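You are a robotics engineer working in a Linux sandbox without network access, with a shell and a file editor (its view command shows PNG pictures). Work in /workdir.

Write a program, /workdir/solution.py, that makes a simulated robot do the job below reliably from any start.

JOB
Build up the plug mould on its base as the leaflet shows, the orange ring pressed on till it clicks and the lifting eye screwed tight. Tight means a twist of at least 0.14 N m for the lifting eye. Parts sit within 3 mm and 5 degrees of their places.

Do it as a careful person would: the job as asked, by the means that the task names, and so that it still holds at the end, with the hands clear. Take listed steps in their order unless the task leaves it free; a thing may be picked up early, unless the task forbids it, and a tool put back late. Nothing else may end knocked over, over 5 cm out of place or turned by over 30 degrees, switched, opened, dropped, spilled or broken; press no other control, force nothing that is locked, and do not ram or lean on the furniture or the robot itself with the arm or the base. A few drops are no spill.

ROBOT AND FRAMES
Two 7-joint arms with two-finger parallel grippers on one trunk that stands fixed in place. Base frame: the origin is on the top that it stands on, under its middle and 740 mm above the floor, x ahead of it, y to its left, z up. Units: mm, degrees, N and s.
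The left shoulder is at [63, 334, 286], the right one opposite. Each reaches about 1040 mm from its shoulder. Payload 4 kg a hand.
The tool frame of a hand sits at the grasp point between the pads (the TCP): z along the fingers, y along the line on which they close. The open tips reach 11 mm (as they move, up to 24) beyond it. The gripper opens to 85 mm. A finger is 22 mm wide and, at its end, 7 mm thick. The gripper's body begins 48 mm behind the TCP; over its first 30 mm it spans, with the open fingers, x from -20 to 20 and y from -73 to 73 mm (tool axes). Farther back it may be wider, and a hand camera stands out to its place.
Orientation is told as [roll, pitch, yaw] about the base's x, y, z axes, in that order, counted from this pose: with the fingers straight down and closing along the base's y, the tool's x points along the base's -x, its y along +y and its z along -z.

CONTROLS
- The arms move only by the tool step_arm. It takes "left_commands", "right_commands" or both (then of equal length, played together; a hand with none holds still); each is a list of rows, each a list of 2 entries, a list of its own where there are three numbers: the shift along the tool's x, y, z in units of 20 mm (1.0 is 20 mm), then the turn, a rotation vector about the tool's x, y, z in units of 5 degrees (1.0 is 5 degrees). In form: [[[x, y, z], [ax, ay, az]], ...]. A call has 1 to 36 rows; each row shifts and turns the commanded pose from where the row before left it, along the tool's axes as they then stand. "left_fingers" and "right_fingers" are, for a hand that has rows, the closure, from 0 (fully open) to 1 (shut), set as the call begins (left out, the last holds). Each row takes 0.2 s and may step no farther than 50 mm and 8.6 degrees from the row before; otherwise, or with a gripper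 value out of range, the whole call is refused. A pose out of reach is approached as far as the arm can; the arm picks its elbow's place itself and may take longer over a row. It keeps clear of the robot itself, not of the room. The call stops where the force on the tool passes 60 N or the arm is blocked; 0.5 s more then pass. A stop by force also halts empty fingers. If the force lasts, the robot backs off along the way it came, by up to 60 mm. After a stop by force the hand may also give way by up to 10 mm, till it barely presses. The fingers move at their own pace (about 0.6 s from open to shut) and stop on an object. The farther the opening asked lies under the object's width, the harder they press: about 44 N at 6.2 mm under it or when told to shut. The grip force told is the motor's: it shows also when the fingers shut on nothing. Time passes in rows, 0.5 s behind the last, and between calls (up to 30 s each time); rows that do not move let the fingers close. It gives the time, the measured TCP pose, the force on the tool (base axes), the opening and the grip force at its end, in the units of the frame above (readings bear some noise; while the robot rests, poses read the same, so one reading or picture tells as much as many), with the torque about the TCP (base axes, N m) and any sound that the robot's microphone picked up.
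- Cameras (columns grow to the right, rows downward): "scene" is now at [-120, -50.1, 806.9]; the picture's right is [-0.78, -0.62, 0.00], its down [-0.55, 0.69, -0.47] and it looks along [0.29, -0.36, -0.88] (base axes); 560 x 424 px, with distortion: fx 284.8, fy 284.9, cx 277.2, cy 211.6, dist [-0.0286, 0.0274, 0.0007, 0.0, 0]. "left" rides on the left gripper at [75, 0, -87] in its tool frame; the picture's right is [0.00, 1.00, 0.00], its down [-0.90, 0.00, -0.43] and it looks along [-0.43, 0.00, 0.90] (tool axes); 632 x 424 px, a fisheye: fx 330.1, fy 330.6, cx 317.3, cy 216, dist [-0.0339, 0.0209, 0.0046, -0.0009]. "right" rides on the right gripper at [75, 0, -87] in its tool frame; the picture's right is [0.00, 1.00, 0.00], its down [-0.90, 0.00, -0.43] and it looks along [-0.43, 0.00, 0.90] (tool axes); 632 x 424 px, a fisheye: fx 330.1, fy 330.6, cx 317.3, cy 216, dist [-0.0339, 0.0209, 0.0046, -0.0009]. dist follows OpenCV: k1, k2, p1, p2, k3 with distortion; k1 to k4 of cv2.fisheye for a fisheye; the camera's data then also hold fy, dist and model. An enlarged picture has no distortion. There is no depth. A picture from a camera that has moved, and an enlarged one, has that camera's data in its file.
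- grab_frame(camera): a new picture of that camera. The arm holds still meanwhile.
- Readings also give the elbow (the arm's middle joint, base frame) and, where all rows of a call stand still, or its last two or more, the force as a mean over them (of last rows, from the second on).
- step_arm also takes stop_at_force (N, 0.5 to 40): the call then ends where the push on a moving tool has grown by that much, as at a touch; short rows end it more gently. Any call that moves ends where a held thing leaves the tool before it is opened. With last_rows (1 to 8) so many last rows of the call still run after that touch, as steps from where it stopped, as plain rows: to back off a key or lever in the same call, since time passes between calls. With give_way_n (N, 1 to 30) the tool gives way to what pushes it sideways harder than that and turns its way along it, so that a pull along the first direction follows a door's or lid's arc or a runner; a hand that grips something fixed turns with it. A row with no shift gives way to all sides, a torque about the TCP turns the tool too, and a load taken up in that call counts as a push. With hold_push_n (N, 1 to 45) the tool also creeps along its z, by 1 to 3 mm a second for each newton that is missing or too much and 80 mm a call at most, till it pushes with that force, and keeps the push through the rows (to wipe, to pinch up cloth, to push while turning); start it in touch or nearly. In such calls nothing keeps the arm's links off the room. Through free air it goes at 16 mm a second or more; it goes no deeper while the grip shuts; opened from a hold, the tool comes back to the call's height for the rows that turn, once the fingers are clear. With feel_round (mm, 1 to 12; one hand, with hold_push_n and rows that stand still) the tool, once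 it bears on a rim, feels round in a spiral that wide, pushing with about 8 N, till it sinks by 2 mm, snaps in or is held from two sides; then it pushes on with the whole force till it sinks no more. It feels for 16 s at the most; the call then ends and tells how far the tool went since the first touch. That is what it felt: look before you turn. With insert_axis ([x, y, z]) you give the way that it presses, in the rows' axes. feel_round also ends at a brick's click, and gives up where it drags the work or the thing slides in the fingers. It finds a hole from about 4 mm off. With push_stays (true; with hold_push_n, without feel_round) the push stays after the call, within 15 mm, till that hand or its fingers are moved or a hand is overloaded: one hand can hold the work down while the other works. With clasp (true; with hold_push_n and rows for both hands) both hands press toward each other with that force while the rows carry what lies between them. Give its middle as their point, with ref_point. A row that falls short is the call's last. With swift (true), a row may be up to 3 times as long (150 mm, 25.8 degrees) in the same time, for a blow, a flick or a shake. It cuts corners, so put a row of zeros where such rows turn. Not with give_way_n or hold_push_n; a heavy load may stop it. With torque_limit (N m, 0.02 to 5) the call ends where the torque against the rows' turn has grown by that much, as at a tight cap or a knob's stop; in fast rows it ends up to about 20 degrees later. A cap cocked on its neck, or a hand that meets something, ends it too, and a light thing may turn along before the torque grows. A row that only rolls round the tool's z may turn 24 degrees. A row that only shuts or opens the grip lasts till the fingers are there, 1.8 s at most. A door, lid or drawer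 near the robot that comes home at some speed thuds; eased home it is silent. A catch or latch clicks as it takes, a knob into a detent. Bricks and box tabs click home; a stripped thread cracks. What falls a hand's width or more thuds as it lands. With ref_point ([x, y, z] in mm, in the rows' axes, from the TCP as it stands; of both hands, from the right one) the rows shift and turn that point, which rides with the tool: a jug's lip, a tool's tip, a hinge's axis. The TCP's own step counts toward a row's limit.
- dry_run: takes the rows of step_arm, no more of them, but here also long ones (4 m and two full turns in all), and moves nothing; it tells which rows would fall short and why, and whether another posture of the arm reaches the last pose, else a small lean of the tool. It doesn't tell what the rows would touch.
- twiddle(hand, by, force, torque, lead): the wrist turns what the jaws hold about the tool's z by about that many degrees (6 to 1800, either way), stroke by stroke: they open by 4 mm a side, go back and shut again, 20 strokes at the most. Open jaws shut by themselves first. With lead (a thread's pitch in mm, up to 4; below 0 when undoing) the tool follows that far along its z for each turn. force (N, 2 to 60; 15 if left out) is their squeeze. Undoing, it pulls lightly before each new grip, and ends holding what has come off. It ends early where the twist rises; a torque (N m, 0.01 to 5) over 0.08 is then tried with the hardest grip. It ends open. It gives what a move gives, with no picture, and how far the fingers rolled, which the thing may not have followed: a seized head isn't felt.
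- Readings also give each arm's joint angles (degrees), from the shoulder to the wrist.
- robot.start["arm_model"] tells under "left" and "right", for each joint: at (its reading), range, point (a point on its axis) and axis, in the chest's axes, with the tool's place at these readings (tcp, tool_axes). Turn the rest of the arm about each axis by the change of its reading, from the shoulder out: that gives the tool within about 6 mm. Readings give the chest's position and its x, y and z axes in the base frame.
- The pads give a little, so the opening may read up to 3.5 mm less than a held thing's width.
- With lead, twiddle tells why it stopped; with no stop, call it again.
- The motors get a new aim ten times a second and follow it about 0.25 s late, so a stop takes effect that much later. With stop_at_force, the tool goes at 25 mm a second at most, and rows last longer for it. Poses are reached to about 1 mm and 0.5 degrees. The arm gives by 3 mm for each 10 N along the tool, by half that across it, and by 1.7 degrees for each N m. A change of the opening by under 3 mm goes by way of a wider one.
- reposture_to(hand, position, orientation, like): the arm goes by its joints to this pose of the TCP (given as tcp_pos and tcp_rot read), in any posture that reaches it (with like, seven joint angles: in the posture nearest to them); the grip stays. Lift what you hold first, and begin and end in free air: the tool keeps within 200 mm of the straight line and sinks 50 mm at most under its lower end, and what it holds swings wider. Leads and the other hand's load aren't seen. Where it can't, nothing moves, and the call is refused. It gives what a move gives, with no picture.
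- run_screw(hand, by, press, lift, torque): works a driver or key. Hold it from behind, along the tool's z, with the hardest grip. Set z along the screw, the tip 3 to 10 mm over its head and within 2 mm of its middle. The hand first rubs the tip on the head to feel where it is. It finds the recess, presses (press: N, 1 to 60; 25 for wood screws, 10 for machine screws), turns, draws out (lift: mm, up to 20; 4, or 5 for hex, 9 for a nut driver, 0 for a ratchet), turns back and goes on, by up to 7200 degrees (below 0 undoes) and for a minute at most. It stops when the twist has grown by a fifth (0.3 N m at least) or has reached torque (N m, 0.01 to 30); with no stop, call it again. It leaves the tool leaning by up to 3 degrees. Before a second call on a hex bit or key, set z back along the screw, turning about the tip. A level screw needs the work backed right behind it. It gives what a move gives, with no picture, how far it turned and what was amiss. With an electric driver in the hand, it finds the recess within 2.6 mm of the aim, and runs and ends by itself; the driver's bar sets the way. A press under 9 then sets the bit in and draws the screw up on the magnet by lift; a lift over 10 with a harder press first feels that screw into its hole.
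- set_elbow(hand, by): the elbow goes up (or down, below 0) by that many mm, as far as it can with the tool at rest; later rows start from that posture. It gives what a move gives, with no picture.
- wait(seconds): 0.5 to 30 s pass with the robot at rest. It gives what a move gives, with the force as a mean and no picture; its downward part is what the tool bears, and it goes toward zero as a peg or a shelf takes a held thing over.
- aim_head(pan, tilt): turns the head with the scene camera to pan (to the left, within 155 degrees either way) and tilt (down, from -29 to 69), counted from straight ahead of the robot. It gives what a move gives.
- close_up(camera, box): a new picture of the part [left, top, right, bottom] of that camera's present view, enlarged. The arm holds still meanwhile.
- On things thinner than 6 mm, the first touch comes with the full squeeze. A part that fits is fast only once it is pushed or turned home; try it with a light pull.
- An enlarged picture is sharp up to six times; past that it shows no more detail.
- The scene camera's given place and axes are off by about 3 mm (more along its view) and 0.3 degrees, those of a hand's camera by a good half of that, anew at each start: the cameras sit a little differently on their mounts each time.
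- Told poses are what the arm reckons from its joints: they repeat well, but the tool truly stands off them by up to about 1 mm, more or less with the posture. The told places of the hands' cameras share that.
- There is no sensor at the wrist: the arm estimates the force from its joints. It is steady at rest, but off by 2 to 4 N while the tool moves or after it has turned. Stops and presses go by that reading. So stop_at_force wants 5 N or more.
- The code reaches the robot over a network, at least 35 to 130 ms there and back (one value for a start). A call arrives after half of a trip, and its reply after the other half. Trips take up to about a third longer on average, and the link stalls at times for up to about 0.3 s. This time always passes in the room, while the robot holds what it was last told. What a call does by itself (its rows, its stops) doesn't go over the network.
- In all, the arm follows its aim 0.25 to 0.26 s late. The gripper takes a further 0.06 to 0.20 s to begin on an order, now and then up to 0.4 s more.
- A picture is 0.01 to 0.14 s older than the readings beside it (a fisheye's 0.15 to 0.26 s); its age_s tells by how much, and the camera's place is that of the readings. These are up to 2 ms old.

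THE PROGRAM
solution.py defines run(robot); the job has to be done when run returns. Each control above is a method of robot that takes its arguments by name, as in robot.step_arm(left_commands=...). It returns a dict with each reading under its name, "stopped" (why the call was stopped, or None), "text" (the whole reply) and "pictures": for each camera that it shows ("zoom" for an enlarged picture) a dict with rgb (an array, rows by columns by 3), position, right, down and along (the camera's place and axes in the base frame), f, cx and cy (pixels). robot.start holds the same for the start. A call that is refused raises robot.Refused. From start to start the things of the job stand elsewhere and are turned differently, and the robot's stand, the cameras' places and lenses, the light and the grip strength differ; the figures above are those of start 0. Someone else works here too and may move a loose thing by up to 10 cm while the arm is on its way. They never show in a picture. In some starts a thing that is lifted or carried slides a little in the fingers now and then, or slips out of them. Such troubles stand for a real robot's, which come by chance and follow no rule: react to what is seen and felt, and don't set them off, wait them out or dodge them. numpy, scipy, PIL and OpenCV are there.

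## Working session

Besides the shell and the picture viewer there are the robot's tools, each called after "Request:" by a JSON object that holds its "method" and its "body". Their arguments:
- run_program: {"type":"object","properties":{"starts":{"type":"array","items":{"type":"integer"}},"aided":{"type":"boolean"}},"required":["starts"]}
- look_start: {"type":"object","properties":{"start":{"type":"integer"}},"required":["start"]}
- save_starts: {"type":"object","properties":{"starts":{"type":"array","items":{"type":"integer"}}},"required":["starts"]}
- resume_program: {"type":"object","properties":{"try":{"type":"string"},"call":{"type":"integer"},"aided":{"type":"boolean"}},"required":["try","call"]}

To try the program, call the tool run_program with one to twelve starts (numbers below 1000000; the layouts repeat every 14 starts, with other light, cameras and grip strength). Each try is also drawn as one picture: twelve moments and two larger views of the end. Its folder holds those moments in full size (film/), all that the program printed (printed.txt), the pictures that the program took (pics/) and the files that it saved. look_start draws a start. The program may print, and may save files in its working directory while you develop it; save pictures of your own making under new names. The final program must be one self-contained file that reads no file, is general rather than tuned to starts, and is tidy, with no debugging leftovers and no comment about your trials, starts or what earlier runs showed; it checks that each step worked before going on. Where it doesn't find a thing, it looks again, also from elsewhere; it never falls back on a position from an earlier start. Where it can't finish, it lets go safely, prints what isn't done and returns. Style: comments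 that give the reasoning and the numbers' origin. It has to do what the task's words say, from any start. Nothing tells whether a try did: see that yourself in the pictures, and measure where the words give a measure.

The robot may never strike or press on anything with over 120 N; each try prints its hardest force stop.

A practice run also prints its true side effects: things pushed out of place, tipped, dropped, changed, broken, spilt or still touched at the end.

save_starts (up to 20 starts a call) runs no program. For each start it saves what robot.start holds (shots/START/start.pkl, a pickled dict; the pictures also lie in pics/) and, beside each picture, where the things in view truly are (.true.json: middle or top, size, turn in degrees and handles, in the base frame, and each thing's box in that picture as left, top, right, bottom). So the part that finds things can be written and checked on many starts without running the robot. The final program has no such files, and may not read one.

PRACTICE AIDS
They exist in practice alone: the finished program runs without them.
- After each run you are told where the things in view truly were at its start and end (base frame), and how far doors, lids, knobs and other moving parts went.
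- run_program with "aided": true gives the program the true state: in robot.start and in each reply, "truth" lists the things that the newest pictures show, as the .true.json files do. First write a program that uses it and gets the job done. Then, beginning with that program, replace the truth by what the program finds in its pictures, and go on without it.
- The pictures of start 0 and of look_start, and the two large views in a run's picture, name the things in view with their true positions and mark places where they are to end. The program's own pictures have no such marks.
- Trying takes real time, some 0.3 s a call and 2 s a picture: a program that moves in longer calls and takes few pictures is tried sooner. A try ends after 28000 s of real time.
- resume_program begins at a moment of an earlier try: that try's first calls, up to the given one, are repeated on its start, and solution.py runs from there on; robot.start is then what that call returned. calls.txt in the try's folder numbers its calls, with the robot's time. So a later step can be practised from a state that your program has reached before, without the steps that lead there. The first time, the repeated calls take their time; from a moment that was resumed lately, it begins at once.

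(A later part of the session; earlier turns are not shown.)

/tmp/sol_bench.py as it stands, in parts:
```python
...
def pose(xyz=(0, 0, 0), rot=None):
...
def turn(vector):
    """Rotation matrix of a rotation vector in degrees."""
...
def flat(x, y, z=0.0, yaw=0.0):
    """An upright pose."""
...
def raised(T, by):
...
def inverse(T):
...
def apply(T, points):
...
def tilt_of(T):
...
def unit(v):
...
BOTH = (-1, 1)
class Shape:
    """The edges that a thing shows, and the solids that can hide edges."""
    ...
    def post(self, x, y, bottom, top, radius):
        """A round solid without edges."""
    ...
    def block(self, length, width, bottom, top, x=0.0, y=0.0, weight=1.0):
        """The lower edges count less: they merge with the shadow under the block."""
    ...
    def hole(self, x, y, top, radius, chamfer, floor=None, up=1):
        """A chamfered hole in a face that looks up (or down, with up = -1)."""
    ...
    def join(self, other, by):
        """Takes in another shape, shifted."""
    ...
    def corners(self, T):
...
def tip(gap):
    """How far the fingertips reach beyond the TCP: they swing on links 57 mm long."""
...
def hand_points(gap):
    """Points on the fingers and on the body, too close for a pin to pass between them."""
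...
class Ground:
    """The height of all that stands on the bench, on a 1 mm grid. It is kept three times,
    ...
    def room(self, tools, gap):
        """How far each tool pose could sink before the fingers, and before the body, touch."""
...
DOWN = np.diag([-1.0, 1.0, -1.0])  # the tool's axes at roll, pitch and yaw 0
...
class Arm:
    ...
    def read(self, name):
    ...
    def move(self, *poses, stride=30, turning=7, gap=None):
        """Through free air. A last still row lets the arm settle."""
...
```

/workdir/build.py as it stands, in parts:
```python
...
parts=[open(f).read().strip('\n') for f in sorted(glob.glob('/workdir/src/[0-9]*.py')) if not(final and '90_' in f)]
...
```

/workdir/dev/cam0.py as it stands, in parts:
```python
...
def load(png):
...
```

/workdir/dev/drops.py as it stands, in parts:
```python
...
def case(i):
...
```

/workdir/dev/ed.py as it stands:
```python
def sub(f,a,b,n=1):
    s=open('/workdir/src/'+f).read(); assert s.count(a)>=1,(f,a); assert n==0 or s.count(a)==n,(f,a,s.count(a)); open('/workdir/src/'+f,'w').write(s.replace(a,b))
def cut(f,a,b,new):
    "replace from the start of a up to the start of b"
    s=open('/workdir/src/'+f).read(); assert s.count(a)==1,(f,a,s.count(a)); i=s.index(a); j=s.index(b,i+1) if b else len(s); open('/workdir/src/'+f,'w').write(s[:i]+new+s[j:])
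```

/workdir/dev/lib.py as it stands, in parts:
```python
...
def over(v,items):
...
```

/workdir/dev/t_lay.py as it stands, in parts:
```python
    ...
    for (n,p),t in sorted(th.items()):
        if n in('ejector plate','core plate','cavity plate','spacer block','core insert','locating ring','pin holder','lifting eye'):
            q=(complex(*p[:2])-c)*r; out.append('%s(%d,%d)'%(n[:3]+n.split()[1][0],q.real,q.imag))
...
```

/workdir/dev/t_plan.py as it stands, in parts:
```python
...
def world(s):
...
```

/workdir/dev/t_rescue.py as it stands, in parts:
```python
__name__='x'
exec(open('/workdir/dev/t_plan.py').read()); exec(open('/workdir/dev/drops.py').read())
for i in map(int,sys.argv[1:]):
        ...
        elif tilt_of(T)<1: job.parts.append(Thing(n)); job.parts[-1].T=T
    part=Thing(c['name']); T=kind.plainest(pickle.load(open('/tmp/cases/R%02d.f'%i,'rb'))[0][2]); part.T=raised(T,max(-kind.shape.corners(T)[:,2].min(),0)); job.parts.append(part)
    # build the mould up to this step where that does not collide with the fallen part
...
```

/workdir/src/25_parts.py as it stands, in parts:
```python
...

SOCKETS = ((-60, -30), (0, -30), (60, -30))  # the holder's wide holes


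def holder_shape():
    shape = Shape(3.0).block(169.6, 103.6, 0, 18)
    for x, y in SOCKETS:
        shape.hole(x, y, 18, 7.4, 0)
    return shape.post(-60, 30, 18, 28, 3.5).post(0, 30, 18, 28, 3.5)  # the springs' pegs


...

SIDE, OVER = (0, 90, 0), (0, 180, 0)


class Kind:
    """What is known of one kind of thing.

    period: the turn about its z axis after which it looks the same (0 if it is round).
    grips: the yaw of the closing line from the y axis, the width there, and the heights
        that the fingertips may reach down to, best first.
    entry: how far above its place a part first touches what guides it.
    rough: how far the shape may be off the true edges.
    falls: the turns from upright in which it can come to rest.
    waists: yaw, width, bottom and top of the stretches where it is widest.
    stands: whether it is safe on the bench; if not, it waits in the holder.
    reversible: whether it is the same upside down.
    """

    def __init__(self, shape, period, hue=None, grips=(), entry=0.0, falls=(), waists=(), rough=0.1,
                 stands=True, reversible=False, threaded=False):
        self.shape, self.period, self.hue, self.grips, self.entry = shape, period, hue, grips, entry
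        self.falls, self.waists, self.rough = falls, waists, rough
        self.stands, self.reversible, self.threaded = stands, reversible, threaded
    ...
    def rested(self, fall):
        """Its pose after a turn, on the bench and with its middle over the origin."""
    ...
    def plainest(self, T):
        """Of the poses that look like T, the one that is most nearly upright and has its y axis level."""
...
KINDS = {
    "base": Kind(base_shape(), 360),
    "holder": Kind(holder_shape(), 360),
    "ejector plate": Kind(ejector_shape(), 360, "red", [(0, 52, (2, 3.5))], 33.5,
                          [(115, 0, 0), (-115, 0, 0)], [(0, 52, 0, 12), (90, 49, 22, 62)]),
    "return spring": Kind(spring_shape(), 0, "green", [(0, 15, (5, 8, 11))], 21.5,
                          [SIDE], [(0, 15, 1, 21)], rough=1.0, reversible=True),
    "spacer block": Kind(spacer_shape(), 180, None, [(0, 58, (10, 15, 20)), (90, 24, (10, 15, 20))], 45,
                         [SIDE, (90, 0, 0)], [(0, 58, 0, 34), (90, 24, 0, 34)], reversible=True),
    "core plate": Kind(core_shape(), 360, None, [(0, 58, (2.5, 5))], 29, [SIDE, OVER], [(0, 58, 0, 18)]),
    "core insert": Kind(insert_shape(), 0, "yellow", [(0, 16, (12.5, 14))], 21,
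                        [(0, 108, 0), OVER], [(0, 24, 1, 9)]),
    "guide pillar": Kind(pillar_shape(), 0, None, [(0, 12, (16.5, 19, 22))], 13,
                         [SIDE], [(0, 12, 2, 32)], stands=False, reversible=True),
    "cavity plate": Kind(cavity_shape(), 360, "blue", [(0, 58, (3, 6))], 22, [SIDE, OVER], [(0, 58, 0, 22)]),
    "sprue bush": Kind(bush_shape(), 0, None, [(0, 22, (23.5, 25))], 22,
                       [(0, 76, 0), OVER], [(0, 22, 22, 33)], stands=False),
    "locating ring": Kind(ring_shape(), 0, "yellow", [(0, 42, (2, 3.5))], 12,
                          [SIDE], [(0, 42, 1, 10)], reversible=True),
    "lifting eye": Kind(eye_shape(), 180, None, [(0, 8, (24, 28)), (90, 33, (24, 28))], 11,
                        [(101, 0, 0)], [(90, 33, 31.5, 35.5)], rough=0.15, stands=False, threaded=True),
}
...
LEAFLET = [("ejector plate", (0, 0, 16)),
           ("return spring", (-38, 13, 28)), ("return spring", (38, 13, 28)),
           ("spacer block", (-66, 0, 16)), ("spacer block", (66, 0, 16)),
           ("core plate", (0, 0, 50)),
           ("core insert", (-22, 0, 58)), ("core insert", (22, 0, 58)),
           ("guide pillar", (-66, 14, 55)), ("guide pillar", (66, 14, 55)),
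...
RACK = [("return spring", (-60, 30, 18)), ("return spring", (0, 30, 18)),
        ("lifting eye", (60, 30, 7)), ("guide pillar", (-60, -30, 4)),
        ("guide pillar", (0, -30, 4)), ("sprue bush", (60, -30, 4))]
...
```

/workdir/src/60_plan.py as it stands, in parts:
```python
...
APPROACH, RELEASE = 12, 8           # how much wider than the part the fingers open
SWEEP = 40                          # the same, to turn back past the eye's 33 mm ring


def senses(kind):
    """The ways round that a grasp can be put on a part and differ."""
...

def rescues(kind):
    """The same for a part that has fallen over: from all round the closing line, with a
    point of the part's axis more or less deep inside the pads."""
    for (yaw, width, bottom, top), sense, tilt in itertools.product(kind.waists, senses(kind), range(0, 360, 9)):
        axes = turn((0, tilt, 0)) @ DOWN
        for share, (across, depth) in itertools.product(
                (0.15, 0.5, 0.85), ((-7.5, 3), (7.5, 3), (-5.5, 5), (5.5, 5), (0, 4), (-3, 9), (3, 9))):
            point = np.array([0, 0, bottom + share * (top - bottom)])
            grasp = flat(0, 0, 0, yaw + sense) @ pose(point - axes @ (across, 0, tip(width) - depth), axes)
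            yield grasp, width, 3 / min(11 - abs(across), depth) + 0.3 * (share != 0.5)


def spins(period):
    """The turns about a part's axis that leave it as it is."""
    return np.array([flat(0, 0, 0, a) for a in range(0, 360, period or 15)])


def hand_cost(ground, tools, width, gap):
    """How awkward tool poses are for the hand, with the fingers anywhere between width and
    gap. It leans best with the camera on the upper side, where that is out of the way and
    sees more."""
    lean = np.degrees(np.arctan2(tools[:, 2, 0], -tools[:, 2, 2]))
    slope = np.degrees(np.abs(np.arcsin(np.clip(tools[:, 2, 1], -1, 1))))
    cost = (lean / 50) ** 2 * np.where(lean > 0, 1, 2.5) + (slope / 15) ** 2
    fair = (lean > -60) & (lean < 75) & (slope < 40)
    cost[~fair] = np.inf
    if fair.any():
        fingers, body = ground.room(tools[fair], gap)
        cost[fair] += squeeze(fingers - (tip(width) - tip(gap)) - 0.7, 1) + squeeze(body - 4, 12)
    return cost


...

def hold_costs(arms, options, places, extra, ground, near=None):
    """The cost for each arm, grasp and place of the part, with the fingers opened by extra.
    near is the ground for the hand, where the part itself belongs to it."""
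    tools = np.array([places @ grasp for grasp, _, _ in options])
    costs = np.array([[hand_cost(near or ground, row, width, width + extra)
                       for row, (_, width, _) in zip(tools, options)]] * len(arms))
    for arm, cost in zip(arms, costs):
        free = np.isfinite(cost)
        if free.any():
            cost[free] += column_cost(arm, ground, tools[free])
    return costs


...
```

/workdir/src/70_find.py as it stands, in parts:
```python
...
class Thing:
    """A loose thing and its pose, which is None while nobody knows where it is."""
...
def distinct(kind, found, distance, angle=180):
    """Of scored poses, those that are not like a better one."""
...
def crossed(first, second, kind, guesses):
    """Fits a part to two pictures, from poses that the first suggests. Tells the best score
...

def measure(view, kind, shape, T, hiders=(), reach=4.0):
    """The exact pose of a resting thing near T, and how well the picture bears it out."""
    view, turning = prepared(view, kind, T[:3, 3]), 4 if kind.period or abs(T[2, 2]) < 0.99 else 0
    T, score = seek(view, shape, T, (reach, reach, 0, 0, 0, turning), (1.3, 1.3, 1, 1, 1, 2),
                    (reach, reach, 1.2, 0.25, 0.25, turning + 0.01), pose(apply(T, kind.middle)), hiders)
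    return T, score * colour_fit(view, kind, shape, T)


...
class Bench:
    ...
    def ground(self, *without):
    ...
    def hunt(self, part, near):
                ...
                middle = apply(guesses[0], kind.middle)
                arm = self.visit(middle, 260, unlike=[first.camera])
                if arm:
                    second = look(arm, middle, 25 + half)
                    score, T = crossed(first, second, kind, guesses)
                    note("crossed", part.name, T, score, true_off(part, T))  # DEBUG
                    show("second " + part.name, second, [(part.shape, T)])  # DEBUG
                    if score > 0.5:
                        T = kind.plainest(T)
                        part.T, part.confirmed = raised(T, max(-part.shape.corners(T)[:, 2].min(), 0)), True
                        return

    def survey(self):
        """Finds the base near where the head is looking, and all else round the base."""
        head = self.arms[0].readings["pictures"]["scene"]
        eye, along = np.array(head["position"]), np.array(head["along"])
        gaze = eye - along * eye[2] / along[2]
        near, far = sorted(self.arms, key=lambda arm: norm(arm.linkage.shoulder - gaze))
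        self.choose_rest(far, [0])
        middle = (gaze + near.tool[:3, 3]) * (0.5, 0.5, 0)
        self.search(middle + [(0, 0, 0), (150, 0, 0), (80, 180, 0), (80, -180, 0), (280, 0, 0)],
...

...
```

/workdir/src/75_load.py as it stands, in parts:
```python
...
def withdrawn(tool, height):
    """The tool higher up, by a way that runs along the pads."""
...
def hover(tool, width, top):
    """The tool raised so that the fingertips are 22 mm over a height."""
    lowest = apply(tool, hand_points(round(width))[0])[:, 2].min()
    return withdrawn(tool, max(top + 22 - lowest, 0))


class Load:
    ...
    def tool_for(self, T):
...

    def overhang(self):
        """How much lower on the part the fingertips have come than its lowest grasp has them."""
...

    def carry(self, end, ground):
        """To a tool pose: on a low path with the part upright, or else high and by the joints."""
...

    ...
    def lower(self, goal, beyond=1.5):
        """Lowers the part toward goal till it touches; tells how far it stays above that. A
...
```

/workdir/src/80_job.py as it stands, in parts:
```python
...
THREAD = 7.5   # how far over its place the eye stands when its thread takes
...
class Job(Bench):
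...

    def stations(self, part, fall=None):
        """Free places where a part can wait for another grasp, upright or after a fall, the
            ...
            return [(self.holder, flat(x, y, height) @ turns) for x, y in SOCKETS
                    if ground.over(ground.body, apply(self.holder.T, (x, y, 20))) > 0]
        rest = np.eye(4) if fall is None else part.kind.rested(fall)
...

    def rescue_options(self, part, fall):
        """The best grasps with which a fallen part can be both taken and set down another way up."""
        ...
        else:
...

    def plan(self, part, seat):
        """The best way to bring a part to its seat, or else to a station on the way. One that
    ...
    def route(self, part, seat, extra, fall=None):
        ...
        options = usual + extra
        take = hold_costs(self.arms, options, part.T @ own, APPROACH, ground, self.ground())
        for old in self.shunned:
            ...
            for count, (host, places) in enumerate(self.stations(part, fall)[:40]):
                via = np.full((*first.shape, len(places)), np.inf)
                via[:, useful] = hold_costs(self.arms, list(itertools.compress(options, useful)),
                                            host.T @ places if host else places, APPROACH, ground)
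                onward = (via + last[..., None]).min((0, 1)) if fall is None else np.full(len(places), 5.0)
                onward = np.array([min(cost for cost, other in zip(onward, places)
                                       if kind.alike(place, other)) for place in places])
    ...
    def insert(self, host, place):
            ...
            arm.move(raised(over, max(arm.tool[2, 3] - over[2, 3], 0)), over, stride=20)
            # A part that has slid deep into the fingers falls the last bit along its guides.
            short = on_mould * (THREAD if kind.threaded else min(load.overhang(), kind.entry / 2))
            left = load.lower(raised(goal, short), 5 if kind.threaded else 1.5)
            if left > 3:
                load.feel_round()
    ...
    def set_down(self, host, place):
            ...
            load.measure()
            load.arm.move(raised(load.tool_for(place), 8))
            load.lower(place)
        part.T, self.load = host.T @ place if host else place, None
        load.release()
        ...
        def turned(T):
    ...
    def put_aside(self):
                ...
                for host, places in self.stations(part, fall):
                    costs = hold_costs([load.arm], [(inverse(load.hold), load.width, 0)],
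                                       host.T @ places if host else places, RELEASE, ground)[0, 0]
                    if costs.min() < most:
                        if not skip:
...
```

```bash
cd /workdir && cat > dev/t_rdiag.py <<'E'
__name__='x'
exec(open('/workdir/dev/t_plan.py').read()); exec(open('/workdir/dev/drops.py').read())
def setup(i):
    c,kind,hid,mid=case(i); job=world(c['s']); job.racked={}; job.parts=[]
    for n,T in c['known']:
        if n=='base': job.mould.T=T
        elif n=='holder': job.holder.T=T
        elif tilt_of(T)<1: job.parts.append(Thing(n)); job.parts[-1].T=T
    part=Thing(c['name']); T=kind.plainest(pickle.load(open('/tmp/cases/R%02d.f'%i,'rb'))[0][2]); part.T=raised(T,max(-kind.shape.corners(T)[:,2].min(),0)); job.parts.append(part)
    k=[n for n,_ in LEAFLET].index(c['name']); seat=np.array(LEAFLET[k][1],float)
    if (np.abs(apply(inverse(job.mould.T),mid)[:2])>(130,60)).any():
        for n,p in LEAFLET[:k]: job.mould.shape.join(KINDS[n].shape,np.array(p,float))
    return c,job,part,seat,mid
if len(sys.argv)>1 and 'rdiag' in sys.argv[0]:
  for i in map(int,sys.argv[1:]):
    c,job,part,seat,mid=setup(i); kind=part.kind
    print(i,c['name'],'true t%d'%c['true']['tilt'],mid.round(),'got t%.0f'%tilt_of(part.T),apply(part.T,kind.middle).round(),'in mould',apply(inverse(job.mould.T),mid).round(),'in holder',apply(inverse(job.holder.T),mid).round())
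    near=job.ground(); bare=Ground([]); ground=job.ground(part)
    for fall in (None,kind.falls[0]):
        rest=kind.rested(fall) if fall else flat(0,0,0 if kind.stands else dict(RACK)[part.name][2]-18)
        opts=list(rescues(kind)); poses=part.T@spins(kind.period)
        a=np.array([hand_cost(bare,(rest@g)[None],w,w+APPROACH)[0] for g,w,_ in opts])
        b=np.array([hand_cost(near,poses@g,w,w+APPROACH).min() for g,w,_ in opts])
        b2=np.array([hand_cost(ground,poses@g,w,w+APPROACH).min() for g,w,_ in opts])
        ex=job.rescue_options(part,fall)
        take=hold_costs(job.arms,ex,part.T@spins(kind.period),APPROACH,ground,near) if ex else np.zeros(0)
        print('   fall',fall,'opts',len(opts),'put ok',np.isfinite(a).sum(),'take ok',np.isfinite(b).sum(),'(without self',np.isfinite(b2).sum(),') both',np.isfinite(a+b).sum(),np.isfinite(a+b2).sum(),'reach',np.isfinite(take).any(-1).sum(-1) if ex else 0,'stations',len(job.stations(part,fall)),flush=True)
E
ulimit -v 1800000; (timeout 280 python3 dev/t_rdiag.py 0 2 5 9 10 14 15 25 > /tmp/o1.txt 2>&1 & timeout 280 python3 dev/t_rdiag.py 30 44 47 62 7 27 36 39 40 61 > /tmp/o2.txt 2>&1; wait); cat /tmp/o1.txt /tmp/o2.txt
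```

```text
0 lifting eye true t101 [144. -51.   8.] got t102 [144. -51.   8.] in mould [350.  79.   8.] in holder [122. -43.   8.]
   fall None opts 840 put ok 290 take ok 0 (without self 0 ) both 0 0 reach 0 stations 0
   fall (101, 0, 0) opts 840 put ok 55 take ok 0 (without self 0 ) both 0 0 reach 0 stations 28
2 return spring true t90 [ 151. -213.   25.] got t88 [ 150. -214.   18.] in mould [188.  72.  25.] in holder [-39. -25.  25.]
   fall None opts 840 put ok 143 take ok 0 (without self 0 ) both 0 0 reach 0 stations 43
   fall (0, 90, 0) opts 840 put ok 69 take ok 0 (without self 0 ) both 0 0 reach 0 stations 43
5 guide pillar true t90 [ 231. -252.    6.] got t89 [ 230. -252.    6.] in mould [148.  -8.   6.] in holder [-90. -98.   6.]
   fall None opts 840 put ok 69 take ok 0 (without self 0 ) both 0 0 reach 0 stations 2
   fall (0, 90, 0) opts 840 put ok 51 take ok 0 (without self 0 ) both 0 0 reach 0 stations 44
9 core plate true t24 [ 250. -539.   40.] got t24 [ 251. -538.   40.] in mould [-139.  -26.   40.] in holder [-376.  -73.   40.]
   fall None opts 1680 put ok 216 take ok 0 (without self 319 ) both 0 152 reach 0 stations 17
   fall (0, 90, 0) opts 1680 put ok 630 take ok 0 (without self 319 ) both 0 11 reach 0 stations 48
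10 guide pillar true t90 [ 254. -234.    6.] got t89 [ 254. -234.    7.] in mould [119.  17.   6.] in holder [-105.  -32.    6.]
   fall None opts 840 put ok 69 take ok 0 (without self 0 ) both 0 0 reach 0 stations 1
   fall (0, 90, 0) opts 840 put ok 51 take ok 0 (without self 0 ) both 0 0 reach 0 stations 48
14 sprue bush true t180 [ 340. -108.   17.] got t180 [ 341. -108.   17.] in mould [245. -69.  17.] in holder [ -27. -163.   17.]
   fall None opts 840 put ok 198 take ok 66 (without self 66 ) both 0 0 reach 0 stations 2
   fall (0, 76, 0) opts 840 put ok 181 take ok 66 (without self 66 ) both 0 0 reach 0 stations 42
15 core insert true t180 [ 270. -218.   11.] got t179 [ 270. -218.   12.] in mould [135.   1.  11.] in holder [-97. -54.  11.]
   fall None opts 840 put ok 34 take ok 0 (without self 0 ) both 0 0 reach 0 stations 40
   fall (0, 108, 0) opts 840 put ok 181 take ok 0 (without self 0 ) both 0 0 reach 0 stations 40
25 guide pillar true t90 [ 210. -451.   22.] got t89 [ 210. -451.   22.] in mould [-49.  12.  22.] in holder [-288.  -37.   22.]
   fall None opts 840 put ok 69 take ok 0 (without self 0 ) both 0 0 reach 0 stations 2
   fall (0, 90, 0) opts 840 put ok 51 take ok 0 (without self 0 ) both 0 0 reach 0 stations 50
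30 return spring true t90 [ 135. -210.   25.] got t90 [ 133. -209.   19.] in mould [192.  86.  25.] in holder [-39.   9.  25.]
   fall None opts 840 put ok 143 take ok 0 (without self 0 ) both 0 0 reach 0 stations 50
   fall (0, 90, 0) opts 840 put ok 69 take ok 0 (without self 0 ) both 0 0 reach 0 stations 50
44 sprue bush true t180 [ 196. -171.   17.] got t180 [ 197. -171.   17.] in mould [132.  24.  17.] in holder [ 13. -80.  17.]
   fall None opts 840 put ok 198 take ok 40 (without self 40 ) both 0 0 reach 0 stations 1
   fall (0, 76, 0) opts 840 put ok 181 take ok 40 (without self 40 ) both 0 0 reach 0 stations 32
47 guide pillar true t90 [ 171. -257.    6.] got t90 [ 171. -257.    8.] in mould [46. 49.  6.] in holder [-76. -70.   6.]
   fall None opts 840 put ok 69 take ok 0 (without self 0 ) both 0 0 reach 0 stations 3
   fall (0, 90, 0) opts 840 put ok 51 take ok 0 (without self 0 ) both 0 0 reach 0 stations 44
62 return spring true t90 [ 568. -518.    7.] got t85 [ 569. -519.    8.] in mould [-166.   87.    7.] in holder [-285.   19.    7.]
   fall None opts 840 put ok 143 take ok 0 (without self 0 ) both 0 0 reach 0 stations 47
   fall (0, 90, 0) opts 840 put ok 69 take ok 0 (without self 0 ) both 0 0 reach 0 stations 47
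7 core insert true t108 [ 434. -388.   10.] got t108 [ 435. -388.   11.] in mould [  12. -210.   10.] in holder [-255. -278.   10.]
   fall None opts 840 put ok 34 take ok 354 (without self 354 ) both 0 0 reach 0 stations 37
   fall (0, 108, 0) opts 840 put ok 181 take ok 354 (without self 354 ) both 180 180 reach [ 6 60] stations 37
27 lifting eye true t101 [  62. -171.    8.] got t103 [  63. -170.    9.] in mould [232. 159.   8.] in holder [ 8. 77.  8.]
   fall None opts 840 put ok 290 take ok 25 (without self 25 ) both 0 0 reach 0 stations 2
   fall (101, 0, 0) opts 840 put ok 55 take ok 25 (without self 25 ) both 12 12 reach [12  0] stations 37
36 lifting eye true t131 [ 421. -314.   18.] got t132 [ 421. -314.   18.] in mould [82. 48. 18.] in holder [ -16. -125.   18.]
   fall None opts 840 put ok 290 take ok 84 (without self 84 ) both 0 0 reach 0 stations 1
   fall (101, 0, 0) opts 840 put ok 55 take ok 84 (without self 84 ) both 18 18 reach [ 0 15] stations 42
39 core insert true t108 [ 400. -305.   10.] got t108 [ 400. -306.   11.] in mould [103.  57.  10.] in holder [   3. -113.   10.]
   fall None opts 840 put ok 34 take ok 171 (without self 173 ) both 0 0 reach 0 stations 51
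   fall (0, 108, 0) opts 840 put ok 181 take ok 171 (without self 173 ) both 86 87 reach [50 51] stations 50
40 guide pillar true t90 [ 447. -459.    6.] got t90 [ 447. -459.    7.] in mould [-39. 133.   6.] in holder [-150.  -64.    6.]
   fall None opts 840 put ok 69 take ok 117 (without self 117 ) both 0 0 reach 0 stations 3
   fall (0, 90, 0) opts 840 put ok 51 take ok 117 (without self 117 ) both 39 39 reach [ 0 36] stations 57
61 guide pillar true t90 [ 444. -447.    6.] got t90 [ 444. -447.    6.] in mould [-28. 124.   6.] in holder [-143.   21.    6.]
   fall None opts 840 put ok 69 take ok 76 (without self 76 ) both 0 0 reach 0 stations 3
   fall (0, 90, 0) opts 840 put ok 51 take ok 76 (without self 76 ) both 38 38 reach [ 1 36] stations 47
```

```bash
cd /workdir && cat > /tmp/hm.py <<'E'
exec(open('/workdir/dev/t_rdiag.py').read())
tiles=[]
for i in (0,5,10,15,25,47,62,2):
    c,job,part,seat,mid=setup(i); g=job.ground(part); x,y=(mid[:2]-g.CORNER).astype(int)
    h=g.fingers[x-100:x+100,y-100:y+100]; im=cv2.applyColorMap(np.uint8(np.clip(h*3,0,255)),cv2.COLORMAP_JET).copy()
    P=part.shape.corners(part.T)[:,:2]-mid[:2]+100; cv2.polylines(im,[cv2.convexHull(np.int32(P[:,::-1]))],True,(255,255,255))
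    cv2.putText(im,str(i),(3,15),0,0.5,(255,255,255)); 
    tiles.append(np.vstack([im,cv2.resize(np.uint8(c['area'].rgb[...,::-1]),(200,200))]))
cv2.imwrite('/workdir/pics/hm.png',np.vstack([np.hstack(tiles[:4]),np.hstack(tiles[4:])]))
E
ulimit -v 1800000; timeout 200 python3 /tmp/hm.py; cat dev/t_cross.py
```

```text
exec(open('/workdir/dev/drops.py').read())
import time
from multiprocessing import Pool
cv2.setNumThreads(1)
def one(i):
    c,kind,hid,mid=case(i); t=time.time(); a,b=(prepared(c[k].without(hid),kind,mid) for k in('first','second'))
    fn='/tmp/cases/G%02d.f'%i
    if os.path.exists(fn): F=pickle.load(open(fn,'rb'))
    else: F=tumbles(a,kind,Ground(hid)); pickle.dump(F,open(fn,'wb'))
    t1=time.time()-t
    D=[]
    for s,T in F:
        if all(apart(T,U)[0]>3 or norm(T[:3,2]-U[:3,2])>0.3 or (kind.period and apart(T,U)[1]>20) for U in D): D.append(T)
    R=sorted((crossed(a,b,kind,T) for T in D[:6]),key=lambda r:-r[0])
    print(i,c['name'],'t%d'%c['true']['tilt'],'z%.0f'%mid[2],'first %.2f'%(F[0][0] if F else 0),'|',*['%.2f t%.0f %s;'%(s,tilt_of(T),np.round(apply(T,kind.middle)-mid).astype(int)) for _,s,T in R[:1]],'%.0f %.0fs'%(t1,time.time()-t-t1),flush=True)
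    pickle.dump(R,open('/tmp/cases/R%02d.f'%i,'wb'))
if __name__=='__main__':
    I=[int(a) for a in sys.argv[1:]] or range(N)
    with Pool(2) as p: R=p.map(one,I,1)
```

View /workdir/pics/hm.png

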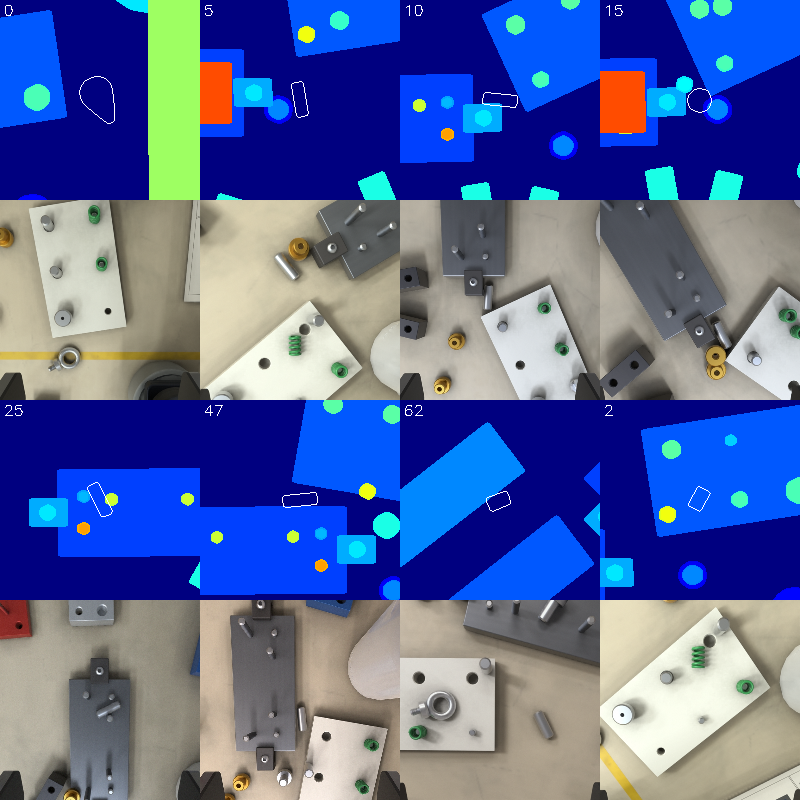

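```bash
cd /workdir && cat > /tmp/e1.py <<'E'
exec(open('/workdir/dev/ed.py').read())
f='25_parts.py'
sub(f,'''SOCKETS = ((-60, -30), (0, -30), (60, -30))  # the holder's wide holes
''','''SOCKETS = ((-60, -30), (0, -30), (60, -30))  # the holder's wide holes
HOLDER_TOP = 18
''')
sub(f,'''    shape = Shape(3.0).block(169.6, 103.6, 0, 18)
    for x, y in SOCKETS:
        shape.hole(x, y, 18, 7.4, 0)
    return shape.post(-60, 30, 18, 28, 3.5).post(0, 30, 18, 28, 3.5)  # the springs' pegs''','''    shape = Shape(3.0).block(169.6, 103.6, 0, HOLDER_TOP)
    for x, y in SOCKETS:
        shape.hole(x, y, HOLDER_TOP, 7.4, 0)
    return shape.post(-60, 30, 0, 28, 3.5).post(0, 30, 0, 28, 3.5)  # the springs' pegs''')
sub(f,'''SIDE, OVER = (0, 90, 0), (0, 180, 0)
''','''SIDE, OVER = (0, 90, 0), (0, 180, 0)
ACROSS, ALONG, ENDS = (0, 0, 0), (0, 0, 90), (90, 0, 0)  # turn the y axis onto y, x and z
''')
sub(f,'''    waists: yaw, width, bottom and top of the stretches where it is widest.
''','''    waists: where it can be gripped after a fall: the closing line, the width there, and
        the heights at which that line may cross the part's axis, best first.
''')
sub(f,"[(0, 52, 0, 12), (90, 49, 22, 62)]","[(ACROSS, 52, (6, 9)), (ALONG, 49, (50, 58))]")
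sub(f,"[SIDE], [(0, 15, 1, 21)], rough","[SIDE], [(ACROSS, 15, (11, 5, 17)), (ENDS, 22, (11,))], rough")
sub(f,"[SIDE, (90, 0, 0)], [(0, 58, 0, 34), (90, 24, 0, 34)], reversible=True)","[SIDE, (90, 0, 0)], [(ACROSS, 58, (17, 6, 28)), (ALONG, 24, (17, 6, 28))],\n                         reversible=True)")
sub(f,"29, [SIDE, OVER], [(0, 58, 0, 18)]),","29,\n                       [SIDE, OVER], [(ACROSS, 58, (9, 4, 14))]),")
sub(f,"[(0, 24, 1, 9)]","[(ACROSS, 24, (5, 3, 7)), (ENDS, 22, (11,))]")
sub(f,"[(0, 12, 2, 32)]","[(ACROSS, 12, (17, 6, 28)), (ENDS, 34, (17,))]")
sub(f,"22, [SIDE, OVER], [(0, 58, 0, 22)]),","22,\n                         [SIDE, OVER], [(ACROSS, 58, (11, 4, 18))]),")
sub(f,"[(0, 22, 22, 33)]","[(ACROSS, 22, (27.5, 25, 30)), (ENDS, 34, (17,))]")
sub(f,"[(0, 42, 1, 10)]","[(ACROSS, 42, (5.5, 3, 8))]")
sub(f,"[(90, 33, 31.5, 35.5)]","[(ALONG, 33, (33.5,))]")
f='60_plan.py'
cut(f,'def rescues(kind):','def spins(period):','''def rescues(kind):
    """The same for a part that has fallen over: from all round the closing line, with a
    point of the part's axis more or less deep inside the pads."""
    inside = ((0, 4), *((s * across, depth) for s in BOTH for across, depth in ((3, 9), (5.5, 5), (7.5, 3), (9, 4))))
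    for (line, width, heights), sense, tilt in itertools.product(kind.waists, senses(kind), range(0, 360, 9)):
        axes = turn((0, 0, sense)) @ turn(line) @ turn((0, tilt, 0)) @ DOWN
        for height, (across, depth) in itertools.product(heights, inside):
            grasp = pose((0, 0, height), axes) @ pose((-across, 0, depth - tip(width)))
            yield grasp, width, 3 / min(11 - abs(across), depth) + 0.3 * (height != heights[0])


def fingertips(tool, width):
    """The height of the fingers' lowest point."""
    return apply(tool, hand_points(round(width))[0])[:, 2].min()


''')
sub(f,'''SWEEP = 40                          # the same, to turn back past the eye's 33 mm ring
''','''SWEEP = 40                          # the same, to turn back past the eye's 33 mm ring
DROP = 8                            # from this height a part that has been righted may be let go
''')
sub(f,'''def hand_cost(ground, tools, width, gap):''','''def hand_cost(ground, tools, width, gap):''')
sub(f,'''def hold_costs(arms, options, places, extra, ground, near=None):
    """The cost for each arm, grasp and place of the part, with the fingers opened by extra.
    near is the ground for the hand, where the part itself belongs to it."""
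    tools = np.array([places @ grasp for grasp, _, _ in options])
    costs = np.array([[hand_cost(near or ground, row, width, width + extra)''','''def hold_costs(arms, options, places, extra, ground):
    """The cost for each arm, grasp and place of the part, with the fingers opened by extra."""
    tools = np.array([places @ grasp for grasp, _, _ in options])
    costs = np.array([[hand_cost(ground, row, width, width + extra)''')
f='75_load.py'
sub(f,'''    lowest = apply(tool, hand_points(round(width))[0])[:, 2].min()
    return withdrawn(tool, max(top + 22 - lowest, 0))''','''    return withdrawn(tool, max(top + 22 - fingertips(tool, width), 0))''')
cut(f,'    def overhang(self):','    def carry(self','''    def shortfall(self, goal, floor):
        """How far over goal the part has to be let go, for the fingertips to stay above a height."""
        return max(floor - fingertips(self.tool_for(goal), self.width), 0)

''')
f='80_job.py'
sub(f,"apply(self.holder.T, (x, y, 20))","apply(self.holder.T, (x, y, HOLDER_TOP + 2))")
cut(f,'    def rescue_options(self','    def plan(self','''    def beside(self, part):
        """The ground for taking a part: the fingers go round it, but the rest of the hand must clear it."""
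        ground = self.ground(part)
        ground.body = self.ground().body
        return ground

    def rescue_options(self, part, fall):
        """The best grasps with which a fallen part can be both taken and set down another way up."""
        kind, ground, bare = part.kind, self.beside(part), Ground([])
        if fall is not None:
            rest = kind.rested(fall)
        else:
            rest = flat(0, 0, 0 if kind.stands else dict(RACK)[part.name][2] - HOLDER_TOP)
        poses, found = part.T @ spins(kind.period), []
        for grasp, width, cost in rescues(kind):
            cost += max(1.5 - fingertips(rest @ grasp, width), 0) / 4  # for letting it drop
            total = cost + hand_cost(bare, (raised(rest, DROP) @ grasp)[None], width, width + APPROACH)[0]
            if np.isfinite(total):
                total += hand_cost(ground, poses @ grasp, width, width + APPROACH).min()
            if np.isfinite(total):
                found.append((total, (grasp, width, cost)))
        return [option for _, option in sorted(found, key=lambda f: f[0])[:60]]

''')
sub(f,"part.T @ own, APPROACH, ground, self.ground())","part.T @ own, APPROACH, self.beside(part))")
sub(f,'''                via = np.full((*first.shape, len(places)), np.inf)
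                via[:, useful] = hold_costs(self.arms, list(itertools.compress(options, useful)),
                                            host.T @ places if host else places, APPROACH, ground)
''','''                via = np.full((*first.shape, len(places)), np.inf)
                spots = pose((0, 0, DROP * bool(extra))) @ (host.T @ places if host else places)
                via[:, useful] = hold_costs(self.arms, list(itertools.compress(options, useful)),
                                            spots, APPROACH, ground)
''')
sub(f,'''            # A part that has slid deep into the fingers falls the last bit along its guides.
            short = on_mould * (THREAD if kind.threaded else min(load.overhang(), kind.entry / 2))
            left = load.lower(raised(goal, short), 5 if kind.threaded else 1.5)
''','''            # A part that sits deep in the fingers falls the last bit along its guides.
            if not on_mould:
                short = load.shortfall(goal, HOLDER_TOP + 1.5)
            elif kind.threaded:
                short = THREAD
            else:
                lowest = min(min(feet) for _, _, feet in kind.grips)
                short = min(load.shortfall(goal, goal[2, 3] + lowest - 1.5), kind.entry / 2)
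            left = load.lower(raised(goal, short), 5 if short == THREAD else 1.5)
''')
sub(f,'''            load.arm.move(raised(load.tool_for(place), 8))
            load.lower(place)
''','''            low = raised(place, load.shortfall(place, 1.5))
            load.arm.move(raised(load.tool_for(low), 8))
            load.lower(low)
''')
sub(f,'''                    costs = hold_costs([load.arm], [(inverse(load.hold), load.width, 0)],
                                       host.T @ places if host else places, RELEASE, ground)[0, 0]
''','''                    spots = pose((0, 0, DROP)) @ (host.T @ places if host else places)
                    costs = hold_costs([load.arm], [(inverse(load.hold), load.width, 0)],
                                       spots, RELEASE, ground)[0, 0]
''')
f='70_find.py'
sub(f,'''                        T = kind.plainest(T)
                        part.T, part.confirmed = raised(T, max(-part.shape.corners(T)[:, 2].min(), 0)), True
''','''                        T = kind.plainest(T)
                        sunk = -part.shape.corners(T)[:, 2].min()
                        if tilt_of(T) > 60:  # it cannot be in a hole
                            sunk = max(sunk, kind.size.min() / 2 - 1 - ground.over(ground.fingers, apply(T, kind.middle)))
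                        part.T, part.confirmed = raised(T, max(sunk, 0)), True
''')
E
python3 /tmp/e1.py && python3 build.py && python3 - <<'E'
s=open('/workdir/dev/t_cross.py').read()
a=s.index("    D=[]"); b=s.index("    print(i,")
s=s[:a]+"    D=[T for _,T in distinct(kind,F,3,20)[:6]]\n    R=[(0,*crossed(a,b,kind,D))] if D else []\n"+s[b:]
s=s.replace("if os.path.exists(fn):","if os.path.exists(fn) and 'spring' not in c['name']:")
open('/workdir/dev/t_cross.py','w').write(s)
E
ulimit -v 1800000; timeout 400 python3 dev/t_cross.py 2 30 62 66 83 7 39 14 15 9 5 40 61 27 36 0 50 60 37
```

```text
2375 lines
2 return spring t90 z25 first 0.91 | 0.88 t93 [ 0  0 -1]; 4 4s
30 return spring t90 z25 first 0.90 | 0.91 t96 [ 0  1 -1]; 4 5s
62 return spring t90 z7 first 0.80 | 0.85 t88 [ 0  0 -1]; 3 3s
66 return spring t90 z7 first 0.90 | 0.91 t92 [-1  1 -8]; 4 3s
83 return spring t90 z25 first 0.80 | 0.81 t94 [-1  1 -4]; 5 4s
7 core insert t108 z10 first 0.77 | 0.78 t108 [ 1  0 -1]; 0 8s
39 core insert t108 z10 first 0.81 | 0.78 t108 [ 0 -1  1]; 0 5s
14 sprue bush t180 z17 first 0.81 | 0.84 t180 [ 1  0 -3]; 0 11s
15 core insert t180 z11 first 0.88 | 0.86 t180 [1 0 1]; 0 8s
5 guide pillar t90 z6 first 0.71 | 0.65 t90 [-1 -2  3]; 0 6s
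40 guide pillar t90 z6 first 0.65 | 0.68 t90 [0 0 1]; 0 4s
9 core plate t24 z40 first 0.72 | 0.74 t24 [1 1 0]; 0 15s
61 guide pillar t90 z6 first 0.59 | 0.61 t90 [0 0 0]; 0 7s
27 lifting eye t101 z8 first 0.77 | 0.77 t103 [1 1 0]; 0 6s
0 lifting eye t101 z8 first 0.65 | 0.68 t102 [ 0  0 -1]; 0 9s
36 lifting eye t131 z18 first 0.48 | 0.41 t128 [ 1 -2 -1]; 0 10s
50 lifting eye t101 z26 first 0.37 | 0.42 t98 [-5 -5 -3]; 0 7s
60 lifting eye t101 z26 first 0.52 | 0.48 t95 [  8 -11  -3]; 0 7s
37 guide pillar t90 z6 first 0.69 | 0.50 t90 [ 3 -5  0]; 0 6s
```

```bash
cd /workdir && cat > /tmp/e2.py <<'E'
exec(open('/workdir/dev/ed.py').read())
f='70_find.py'
cut(f,'''                        T = kind.plainest(T)
                        sunk''','''                        return

    def survey''','''                        part.T, part.confirmed = landed(kind, kind.plainest(T), ground), True
''')
sub(f,'''def measure(view, kind''','''def landed(kind, T, ground):
    """A fitted pose, made exact by what the part rests on. An upright one may be in a hole."""
    level, middle = 0, apply(T, kind.middle)
    for fall in kind.falls:
        off = tilt_of(turn(fall)) - tilt_of(T)
        if abs(off) < 7:
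            T = kind.turned(T, turn(off * unit(np.cross((0, 0, 1), T[:3, 2]))) @ T[:3, :3])
            level = middle[2] - ground.over(ground.fingers, middle)
    air = kind.shape.corners(T)[:, 2].min() - level
    return raised(T, -air) if -10 < air < 4 else T


def measure(view, kind''')
E
python3 /tmp/e2.py && python3 build.py && python3 - <<'E'
s=open('/workdir/dev/t_rdiag.py').read()
s=s.replace("part.T=raised(T,max(-kind.shape.corners(T)[:,2].min(),0)); job.parts.append(part)","part.T=landed(kind,T,job.ground()); job.parts.append(part)")
s=s[:s.index("if len(sys.argv)>1")]
open('/workdir/dev/t_rdiag.py','w').write(s)
open('/workdir/dev/t_rescue.py','w').write('''exec(open('/workdir/dev/t_rdiag.py').read())
for i in map(int,sys.argv[1:]):
    c,job,part,seat,mid=setup(i); out=[]; t0=time.time(); dz=apply(part.T,part.kind.middle)[2]-mid[2]
    for leg in range(5):
        p=job.plan(part,seat); take=part.T@p.spin@p.grasp; put=(p.host.T if p.host else np.eye(4))@p.place@p.grasp
        lean=lambda t:np.degrees(np.arctan2(t[2,0],-t[2,2]))
        out.append('%s %.1f w%d %.0f>%.0f %s t%.0f d%.0f'%(p.arm.hand[0],p.cost,p.width,lean(take),lean(put),p.host.name if p.host else 'bench',tilt_of(p.place),max(0,(19.5 if p.host is job.holder else 1.5)-fingertips(put,p.width))))
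        if p.host is job.mould or not np.isfinite(p.cost): break
        part.T=p.host.T@p.place if p.host else p.place
    print(i,c['name'],'t%d z%d%+.0f'%(c['true']['tilt'],mid[2],dz),' | '.join(out),'%.0fs'%(time.time()-t0),flush=True)
''')
E
ulimit -v 1800000; (timeout 550 python3 dev/t_rescue.py 0 2 5 9 10 14 15 25 30 44 3 32 66 > /tmp/o1.txt 2>&1 & timeout 550 python3 dev/t_rescue.py  47 62 7 27 36 39 40 61 54 56 58 83 81 82 77 > /tmp/o2.txt 2>&1; wait); cat /tmp/o1.txt /tmp/o2.txt
```

```text
2383 lines
0 lifting eye t101 z8-0 l inf w8 146>-44 base t0 d0 2s
2 return spring t90 z25+0 l 8.9 w22 -3>-18 bench t90 d3 | l 8.6 w22 -24>-9 bench t90 d0 | r 7.5 w15 63>-27 bench t0 d0 | l 1.8 w15 30>30 base t0 d0 8s
5 guide pillar t90 z6+0 l 7.0 w34 -0>-0 bench t90 d0 | l 7.0 w12 -36>54 holder t0 d4 | l 0.5 w12 23>23 base t0 d0 4s
9 core plate t24 z40+0 l inf w58 -68>-44 base t0 d0 2s
10 guide pillar t90 z6+0 l inf w12 46>-44 base t0 d0 2s
14 sprue bush t180 z17+0 l 11.4 w22 63>-41 bench t76 d4 | l 2.0 w22 -32>44 base t0 d0 4s
15 core insert t180 z11+0 l inf w16 136>-44 base t0 d0 2s
25 guide pillar t90 z22+0 l inf w12 46>-44 base t0 d0 2s
30 return spring t90 z25+0 l inf w15 46>-44 base t0 d0 2s
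44 sprue bush t180 z17+0 l inf w22 136>-44 base t0 d0 2s
3 spacer block t90 z12+0 l 4.8 w58 -27>63 bench t0 d0 | r 0.6 w58 -16>-16 base t0 d0 2s
32 return spring t90 z7+0 r 5.1 w15 54>-36 bench t0 d0 | r 0.2 w15 8>8 base t0 d0 2s
66 return spring t90 z7+0 l 8.0 w15 -9>-9 bench t90 d0 | r 6.2 w15 -27>63 bench t0 d2 | l 0.0 w15 0>0 base t0 d0 5s
47 guide pillar t90 z6+0 l inf w12 46>-44 base t0 d0 2s
62 return spring t90 z7+0 l inf w15 46>-44 base t0 d0 2s
7 core insert t108 z10+1 r 8.9 w24 -45>63 bench t0 d6 | l 0.4 w16 23>23 base t0 d0 3s
27 lifting eye t101 z8+0 l 8.5 w33 -2>-2 bench t101 d0 | l 8.1 w33 -2>-2 bench t101 d0 | l 8.1 w33 -2>-2 bench t101 d0 | l 8.1 w33 -2>-2 bench t101 d0 | l 8.1 w33 -2>-2 bench t101 d0 11s
36 lifting eye t131 z18-0 l inf w8 110>-44 base t0 d0 2s
39 core insert t108 z10+1 r 6.9 w24 -9>-9 bench t108 d0 | r 6.8 w24 -9>-9 bench t108 d0 | r 6.8 w24 -9>-9 bench t108 d0 | r 6.8 w24 -9>-9 bench t108 d0 | r 6.8 w24 -9>-9 bench t108 d0 11s
40 guide pillar t90 z6+0 r 7.6 w12 -36>54 holder t0 d4 | r 0.2 w12 -8>-8 base t0 d0 2s
61 guide pillar t90 z6+0 r 6.8 w12 -0>-0 bench t90 d0 | r 7.1 w12 -27>63 holder t0 d5 | r 0.3 w12 -8>-8 base t0 d0 4s
54 ejector plate t115 z15+0 r 6.9 w49 -43>72 bench t0 d0 | l 0.8 w52 0>0 base t0 d0 2s
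56 locating ring t15 z11-0 r 0.1 w42 -7>8 base t0 d0 0s
58 sprue bush t76 z26-0 r 4.8 w22 -13>63 holder t0 d0 | r 0.3 w22 -8>-8 base t0 d0 2s
83 return spring t90 z25+0 l 7.5 w15 -27>63 bench t0 d2 | l 1.5 w15 0>0 base t0 d0 2s
81 spacer block t90 z12-0 r 5.2 w58 -27>63 bench t0 d0 | l 0.3 w58 8>8 base t0 d0 2s
82 guide pillar t90 z6+0 l inf w12 46>-44 base t0 d0 2s
77 lifting eye t101 z8+0 l 8.1 w33 -2>-2 bench t101 d0 | l 6.8 w33 -2>-2 bench t101 d0 | l 6.8 w33 -2>-2 bench t101 d0 | l 6.8 w33 -2>-2 bench t101 d0 | l 6.8 w33 -2>-2 bench t101 d0 10s
```

```bash
cd /workdir && cat > /tmp/d1.py <<'E'
exec(open('/workdir/dev/t_rdiag.py').read())
lean=lambda t:np.degrees(np.arctan2(t[2,0],-t[2,2]))
c,job,part,seat,mid=setup(77); kind=part.kind; bare=Ground([])
lie=kind.rested(kind.falls[0]); rest=flat(0,0,-11)
print(apply(lie,(0,0,33.5)))
for g,w,cost in rescues(kind):
    a=hand_cost(bare,(raised(rest,DROP)@g)[None],w,w+APPROACH)[0]
    ts=lie@spins(180)@g; b=hand_cost(bare,ts,w,w+APPROACH); t=ts[np.argmin([abs(lean(t)) for t in ts])]
    if np.isfinite(a) and abs(lean(t))<70 and cost<0.9: print('%.0f>%.0f'%(lean(t),lean(rest@g)),'put %.1f take %.1f'%(a,b.min()),'tips %.1f'%fingertips(t,w),np.round(bare.room(t[None],w+12),1).ravel())
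print(len(job.rescue_options(part,None)),len(job.stations(part)))
for i in (9,44,30,82,36):
    c,job,part,seat,mid=setup(i); kind=part.kind; g=job.beside(part); poses=part.T@spins(kind.period)
    best=[]
    for gr,w,cost in rescues(kind):
        ts=poses@gr; L=np.array([lean(t) for t in ts]); S=np.abs(ts[:,2,1]); ok=(L>-60)&(L<75)&(S<0.64)
        if ok.any():
            f,b=g.room(ts[ok],w+APPROACH); f=f-(tip(w)-tip(w+APPROACH))-0.7; k=np.minimum(f,b-4).argmax(); best.append((min(f[k],b[k]-4),w,L[ok][k],f[k],b[k]-4))
    best.sort(reverse=True); print(i,c['name'],np.round(best[:2],1).tolist(),[len(job.rescue_options(part,f)) for f in (None,kind.falls[0])])
E
ulimit -v 1800000; timeout 200 python3 /tmp/d1.py
```

```text
[ 0.         -8.3855224   6.25410588]
-65>36 put 0.5 take inf tips -5.4 [ -4.8 -38.9]
-65>36 put 0.5 take inf tips -10.2 [ -9.6 -43.8]
-65>36 put 0.5 take inf tips -10.8 [-10.2 -44.3]
-65>36 put 0.5 take inf tips -4.8 [ -4.2 -38.3]
-65>36 put 0.5 take inf tips -0.8 [ -0.2 -34.4]
-56>45 put 0.8 take inf tips -5.1 [ -4.3 -17.3]
-56>45 put 0.8 take inf tips -10.4 [ -9.6 -22.6]
-56>45 put 0.8 take inf tips -10.2 [ -9.4 -22.4]
-56>45 put 0.8 take inf tips -5.4 [ -4.6 -17.6]
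-56>45 put 0.8 take inf tips -1.1 [ -0.3 -13.3]
-47>54 put 1.2 take inf tips -4.5 [-3.5  5. ]
-47>54 put 1.2 take inf tips -10.1 [-9.1 -0.6]
-47>54 put 1.2 take inf tips -9.2 [-8.2  0.3]
-47>54 put 1.2 take inf tips -5.7 [-4.7  3.8]
-47>54 put 1.2 take inf tips -1.2 [-0.2  8.3]
-38>63 put 1.6 take inf tips -3.7 [-2.5 26.4]
-38>63 put 1.6 take inf tips -9.5 [-8.3 20.6]
-38>63 put 1.6 take inf tips -7.8 [-6.7 22.2]
-38>63 put 1.6 take inf tips -5.8 [-4.6 24.3]
-38>63 put 1.6 take inf tips -1.1 [ 0.1 29. ]
-29>72 put 2.2 take inf tips -2.6 [-1.3 31.4]
-29>72 put 2.2 take inf tips -8.4 [-7.1 25.5]
-29>72 put 2.1 take inf tips -6.1 [-4.8 27.8]
-29>72 put 2.7 take inf tips -5.5 [-4.2 28.4]
-29>72 put 2.8 take inf tips -0.8 [ 0.5 33.2]
47>-54 put 3.0 take inf tips -4.5 [-3.5 20.9]
47>-54 put 3.5 take inf tips -5.7 [-4.7 19.7]
47>-54 put 3.5 take inf tips -1.2 [-0.2 24.2]
47>-54 put 3.1 take inf tips -10.1 [-9.1 15.3]
47>-54 put 2.9 take inf tips -9.2 [-8.2 16.2]
56>-45 put 2.0 take inf tips -5.1 [-4.3 14.5]
56>-45 put 2.0 take inf tips -5.4 [-4.6 14.2]
56>-45 put 2.0 take inf tips -1.1 [-0.3 18.5]
56>-45 put 2.0 take inf tips -10.4 [-9.6  9.3]
56>-45 put 2.0 take inf tips -10.2 [-9.4  9.4]
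65>-36 put 1.3 take inf tips -5.4 [-4.8  0.9]
65>-36 put 1.3 take inf tips -4.8 [-4.2  1.5]
65>-36 put 1.3 take inf tips -0.8 [-0.2  5.5]
65>-36 put 1.3 take inf tips -10.2 [-9.6 -3.9]
65>-36 put 1.3 take inf tips -10.8 [-10.2  -4.5]
0 0
9 core plate [[-1.4, 58.0, 2.8, 36.9, -1.4], [-1.4, 58.0, -2.8, 36.9, -1.4]] [0, 0]
44 sprue bush [[5.3, 22.0, 0.0, 5.3, 8.0], [5.3, 22.0, 0.0, 5.3, 13.4]] [0, 0]
30 return spring [[3.4, 15.0, 0.0, 3.4, 25.3], [3.4, 15.0, 0.0, 3.4, 25.3]] [1, 60]
82 guide pillar [[-0.2, 34.0, -9.0, 1.0, -0.2], [-0.2, 34.0, -9.0, 1.0, -0.2]] [0, 0]
36 lifting eye [[-0.2, 33.0, 4.4, -0.2, 18.6], [-0.2, 33.0, -4.4, -0.2, 18.6]] [0, 0]
```

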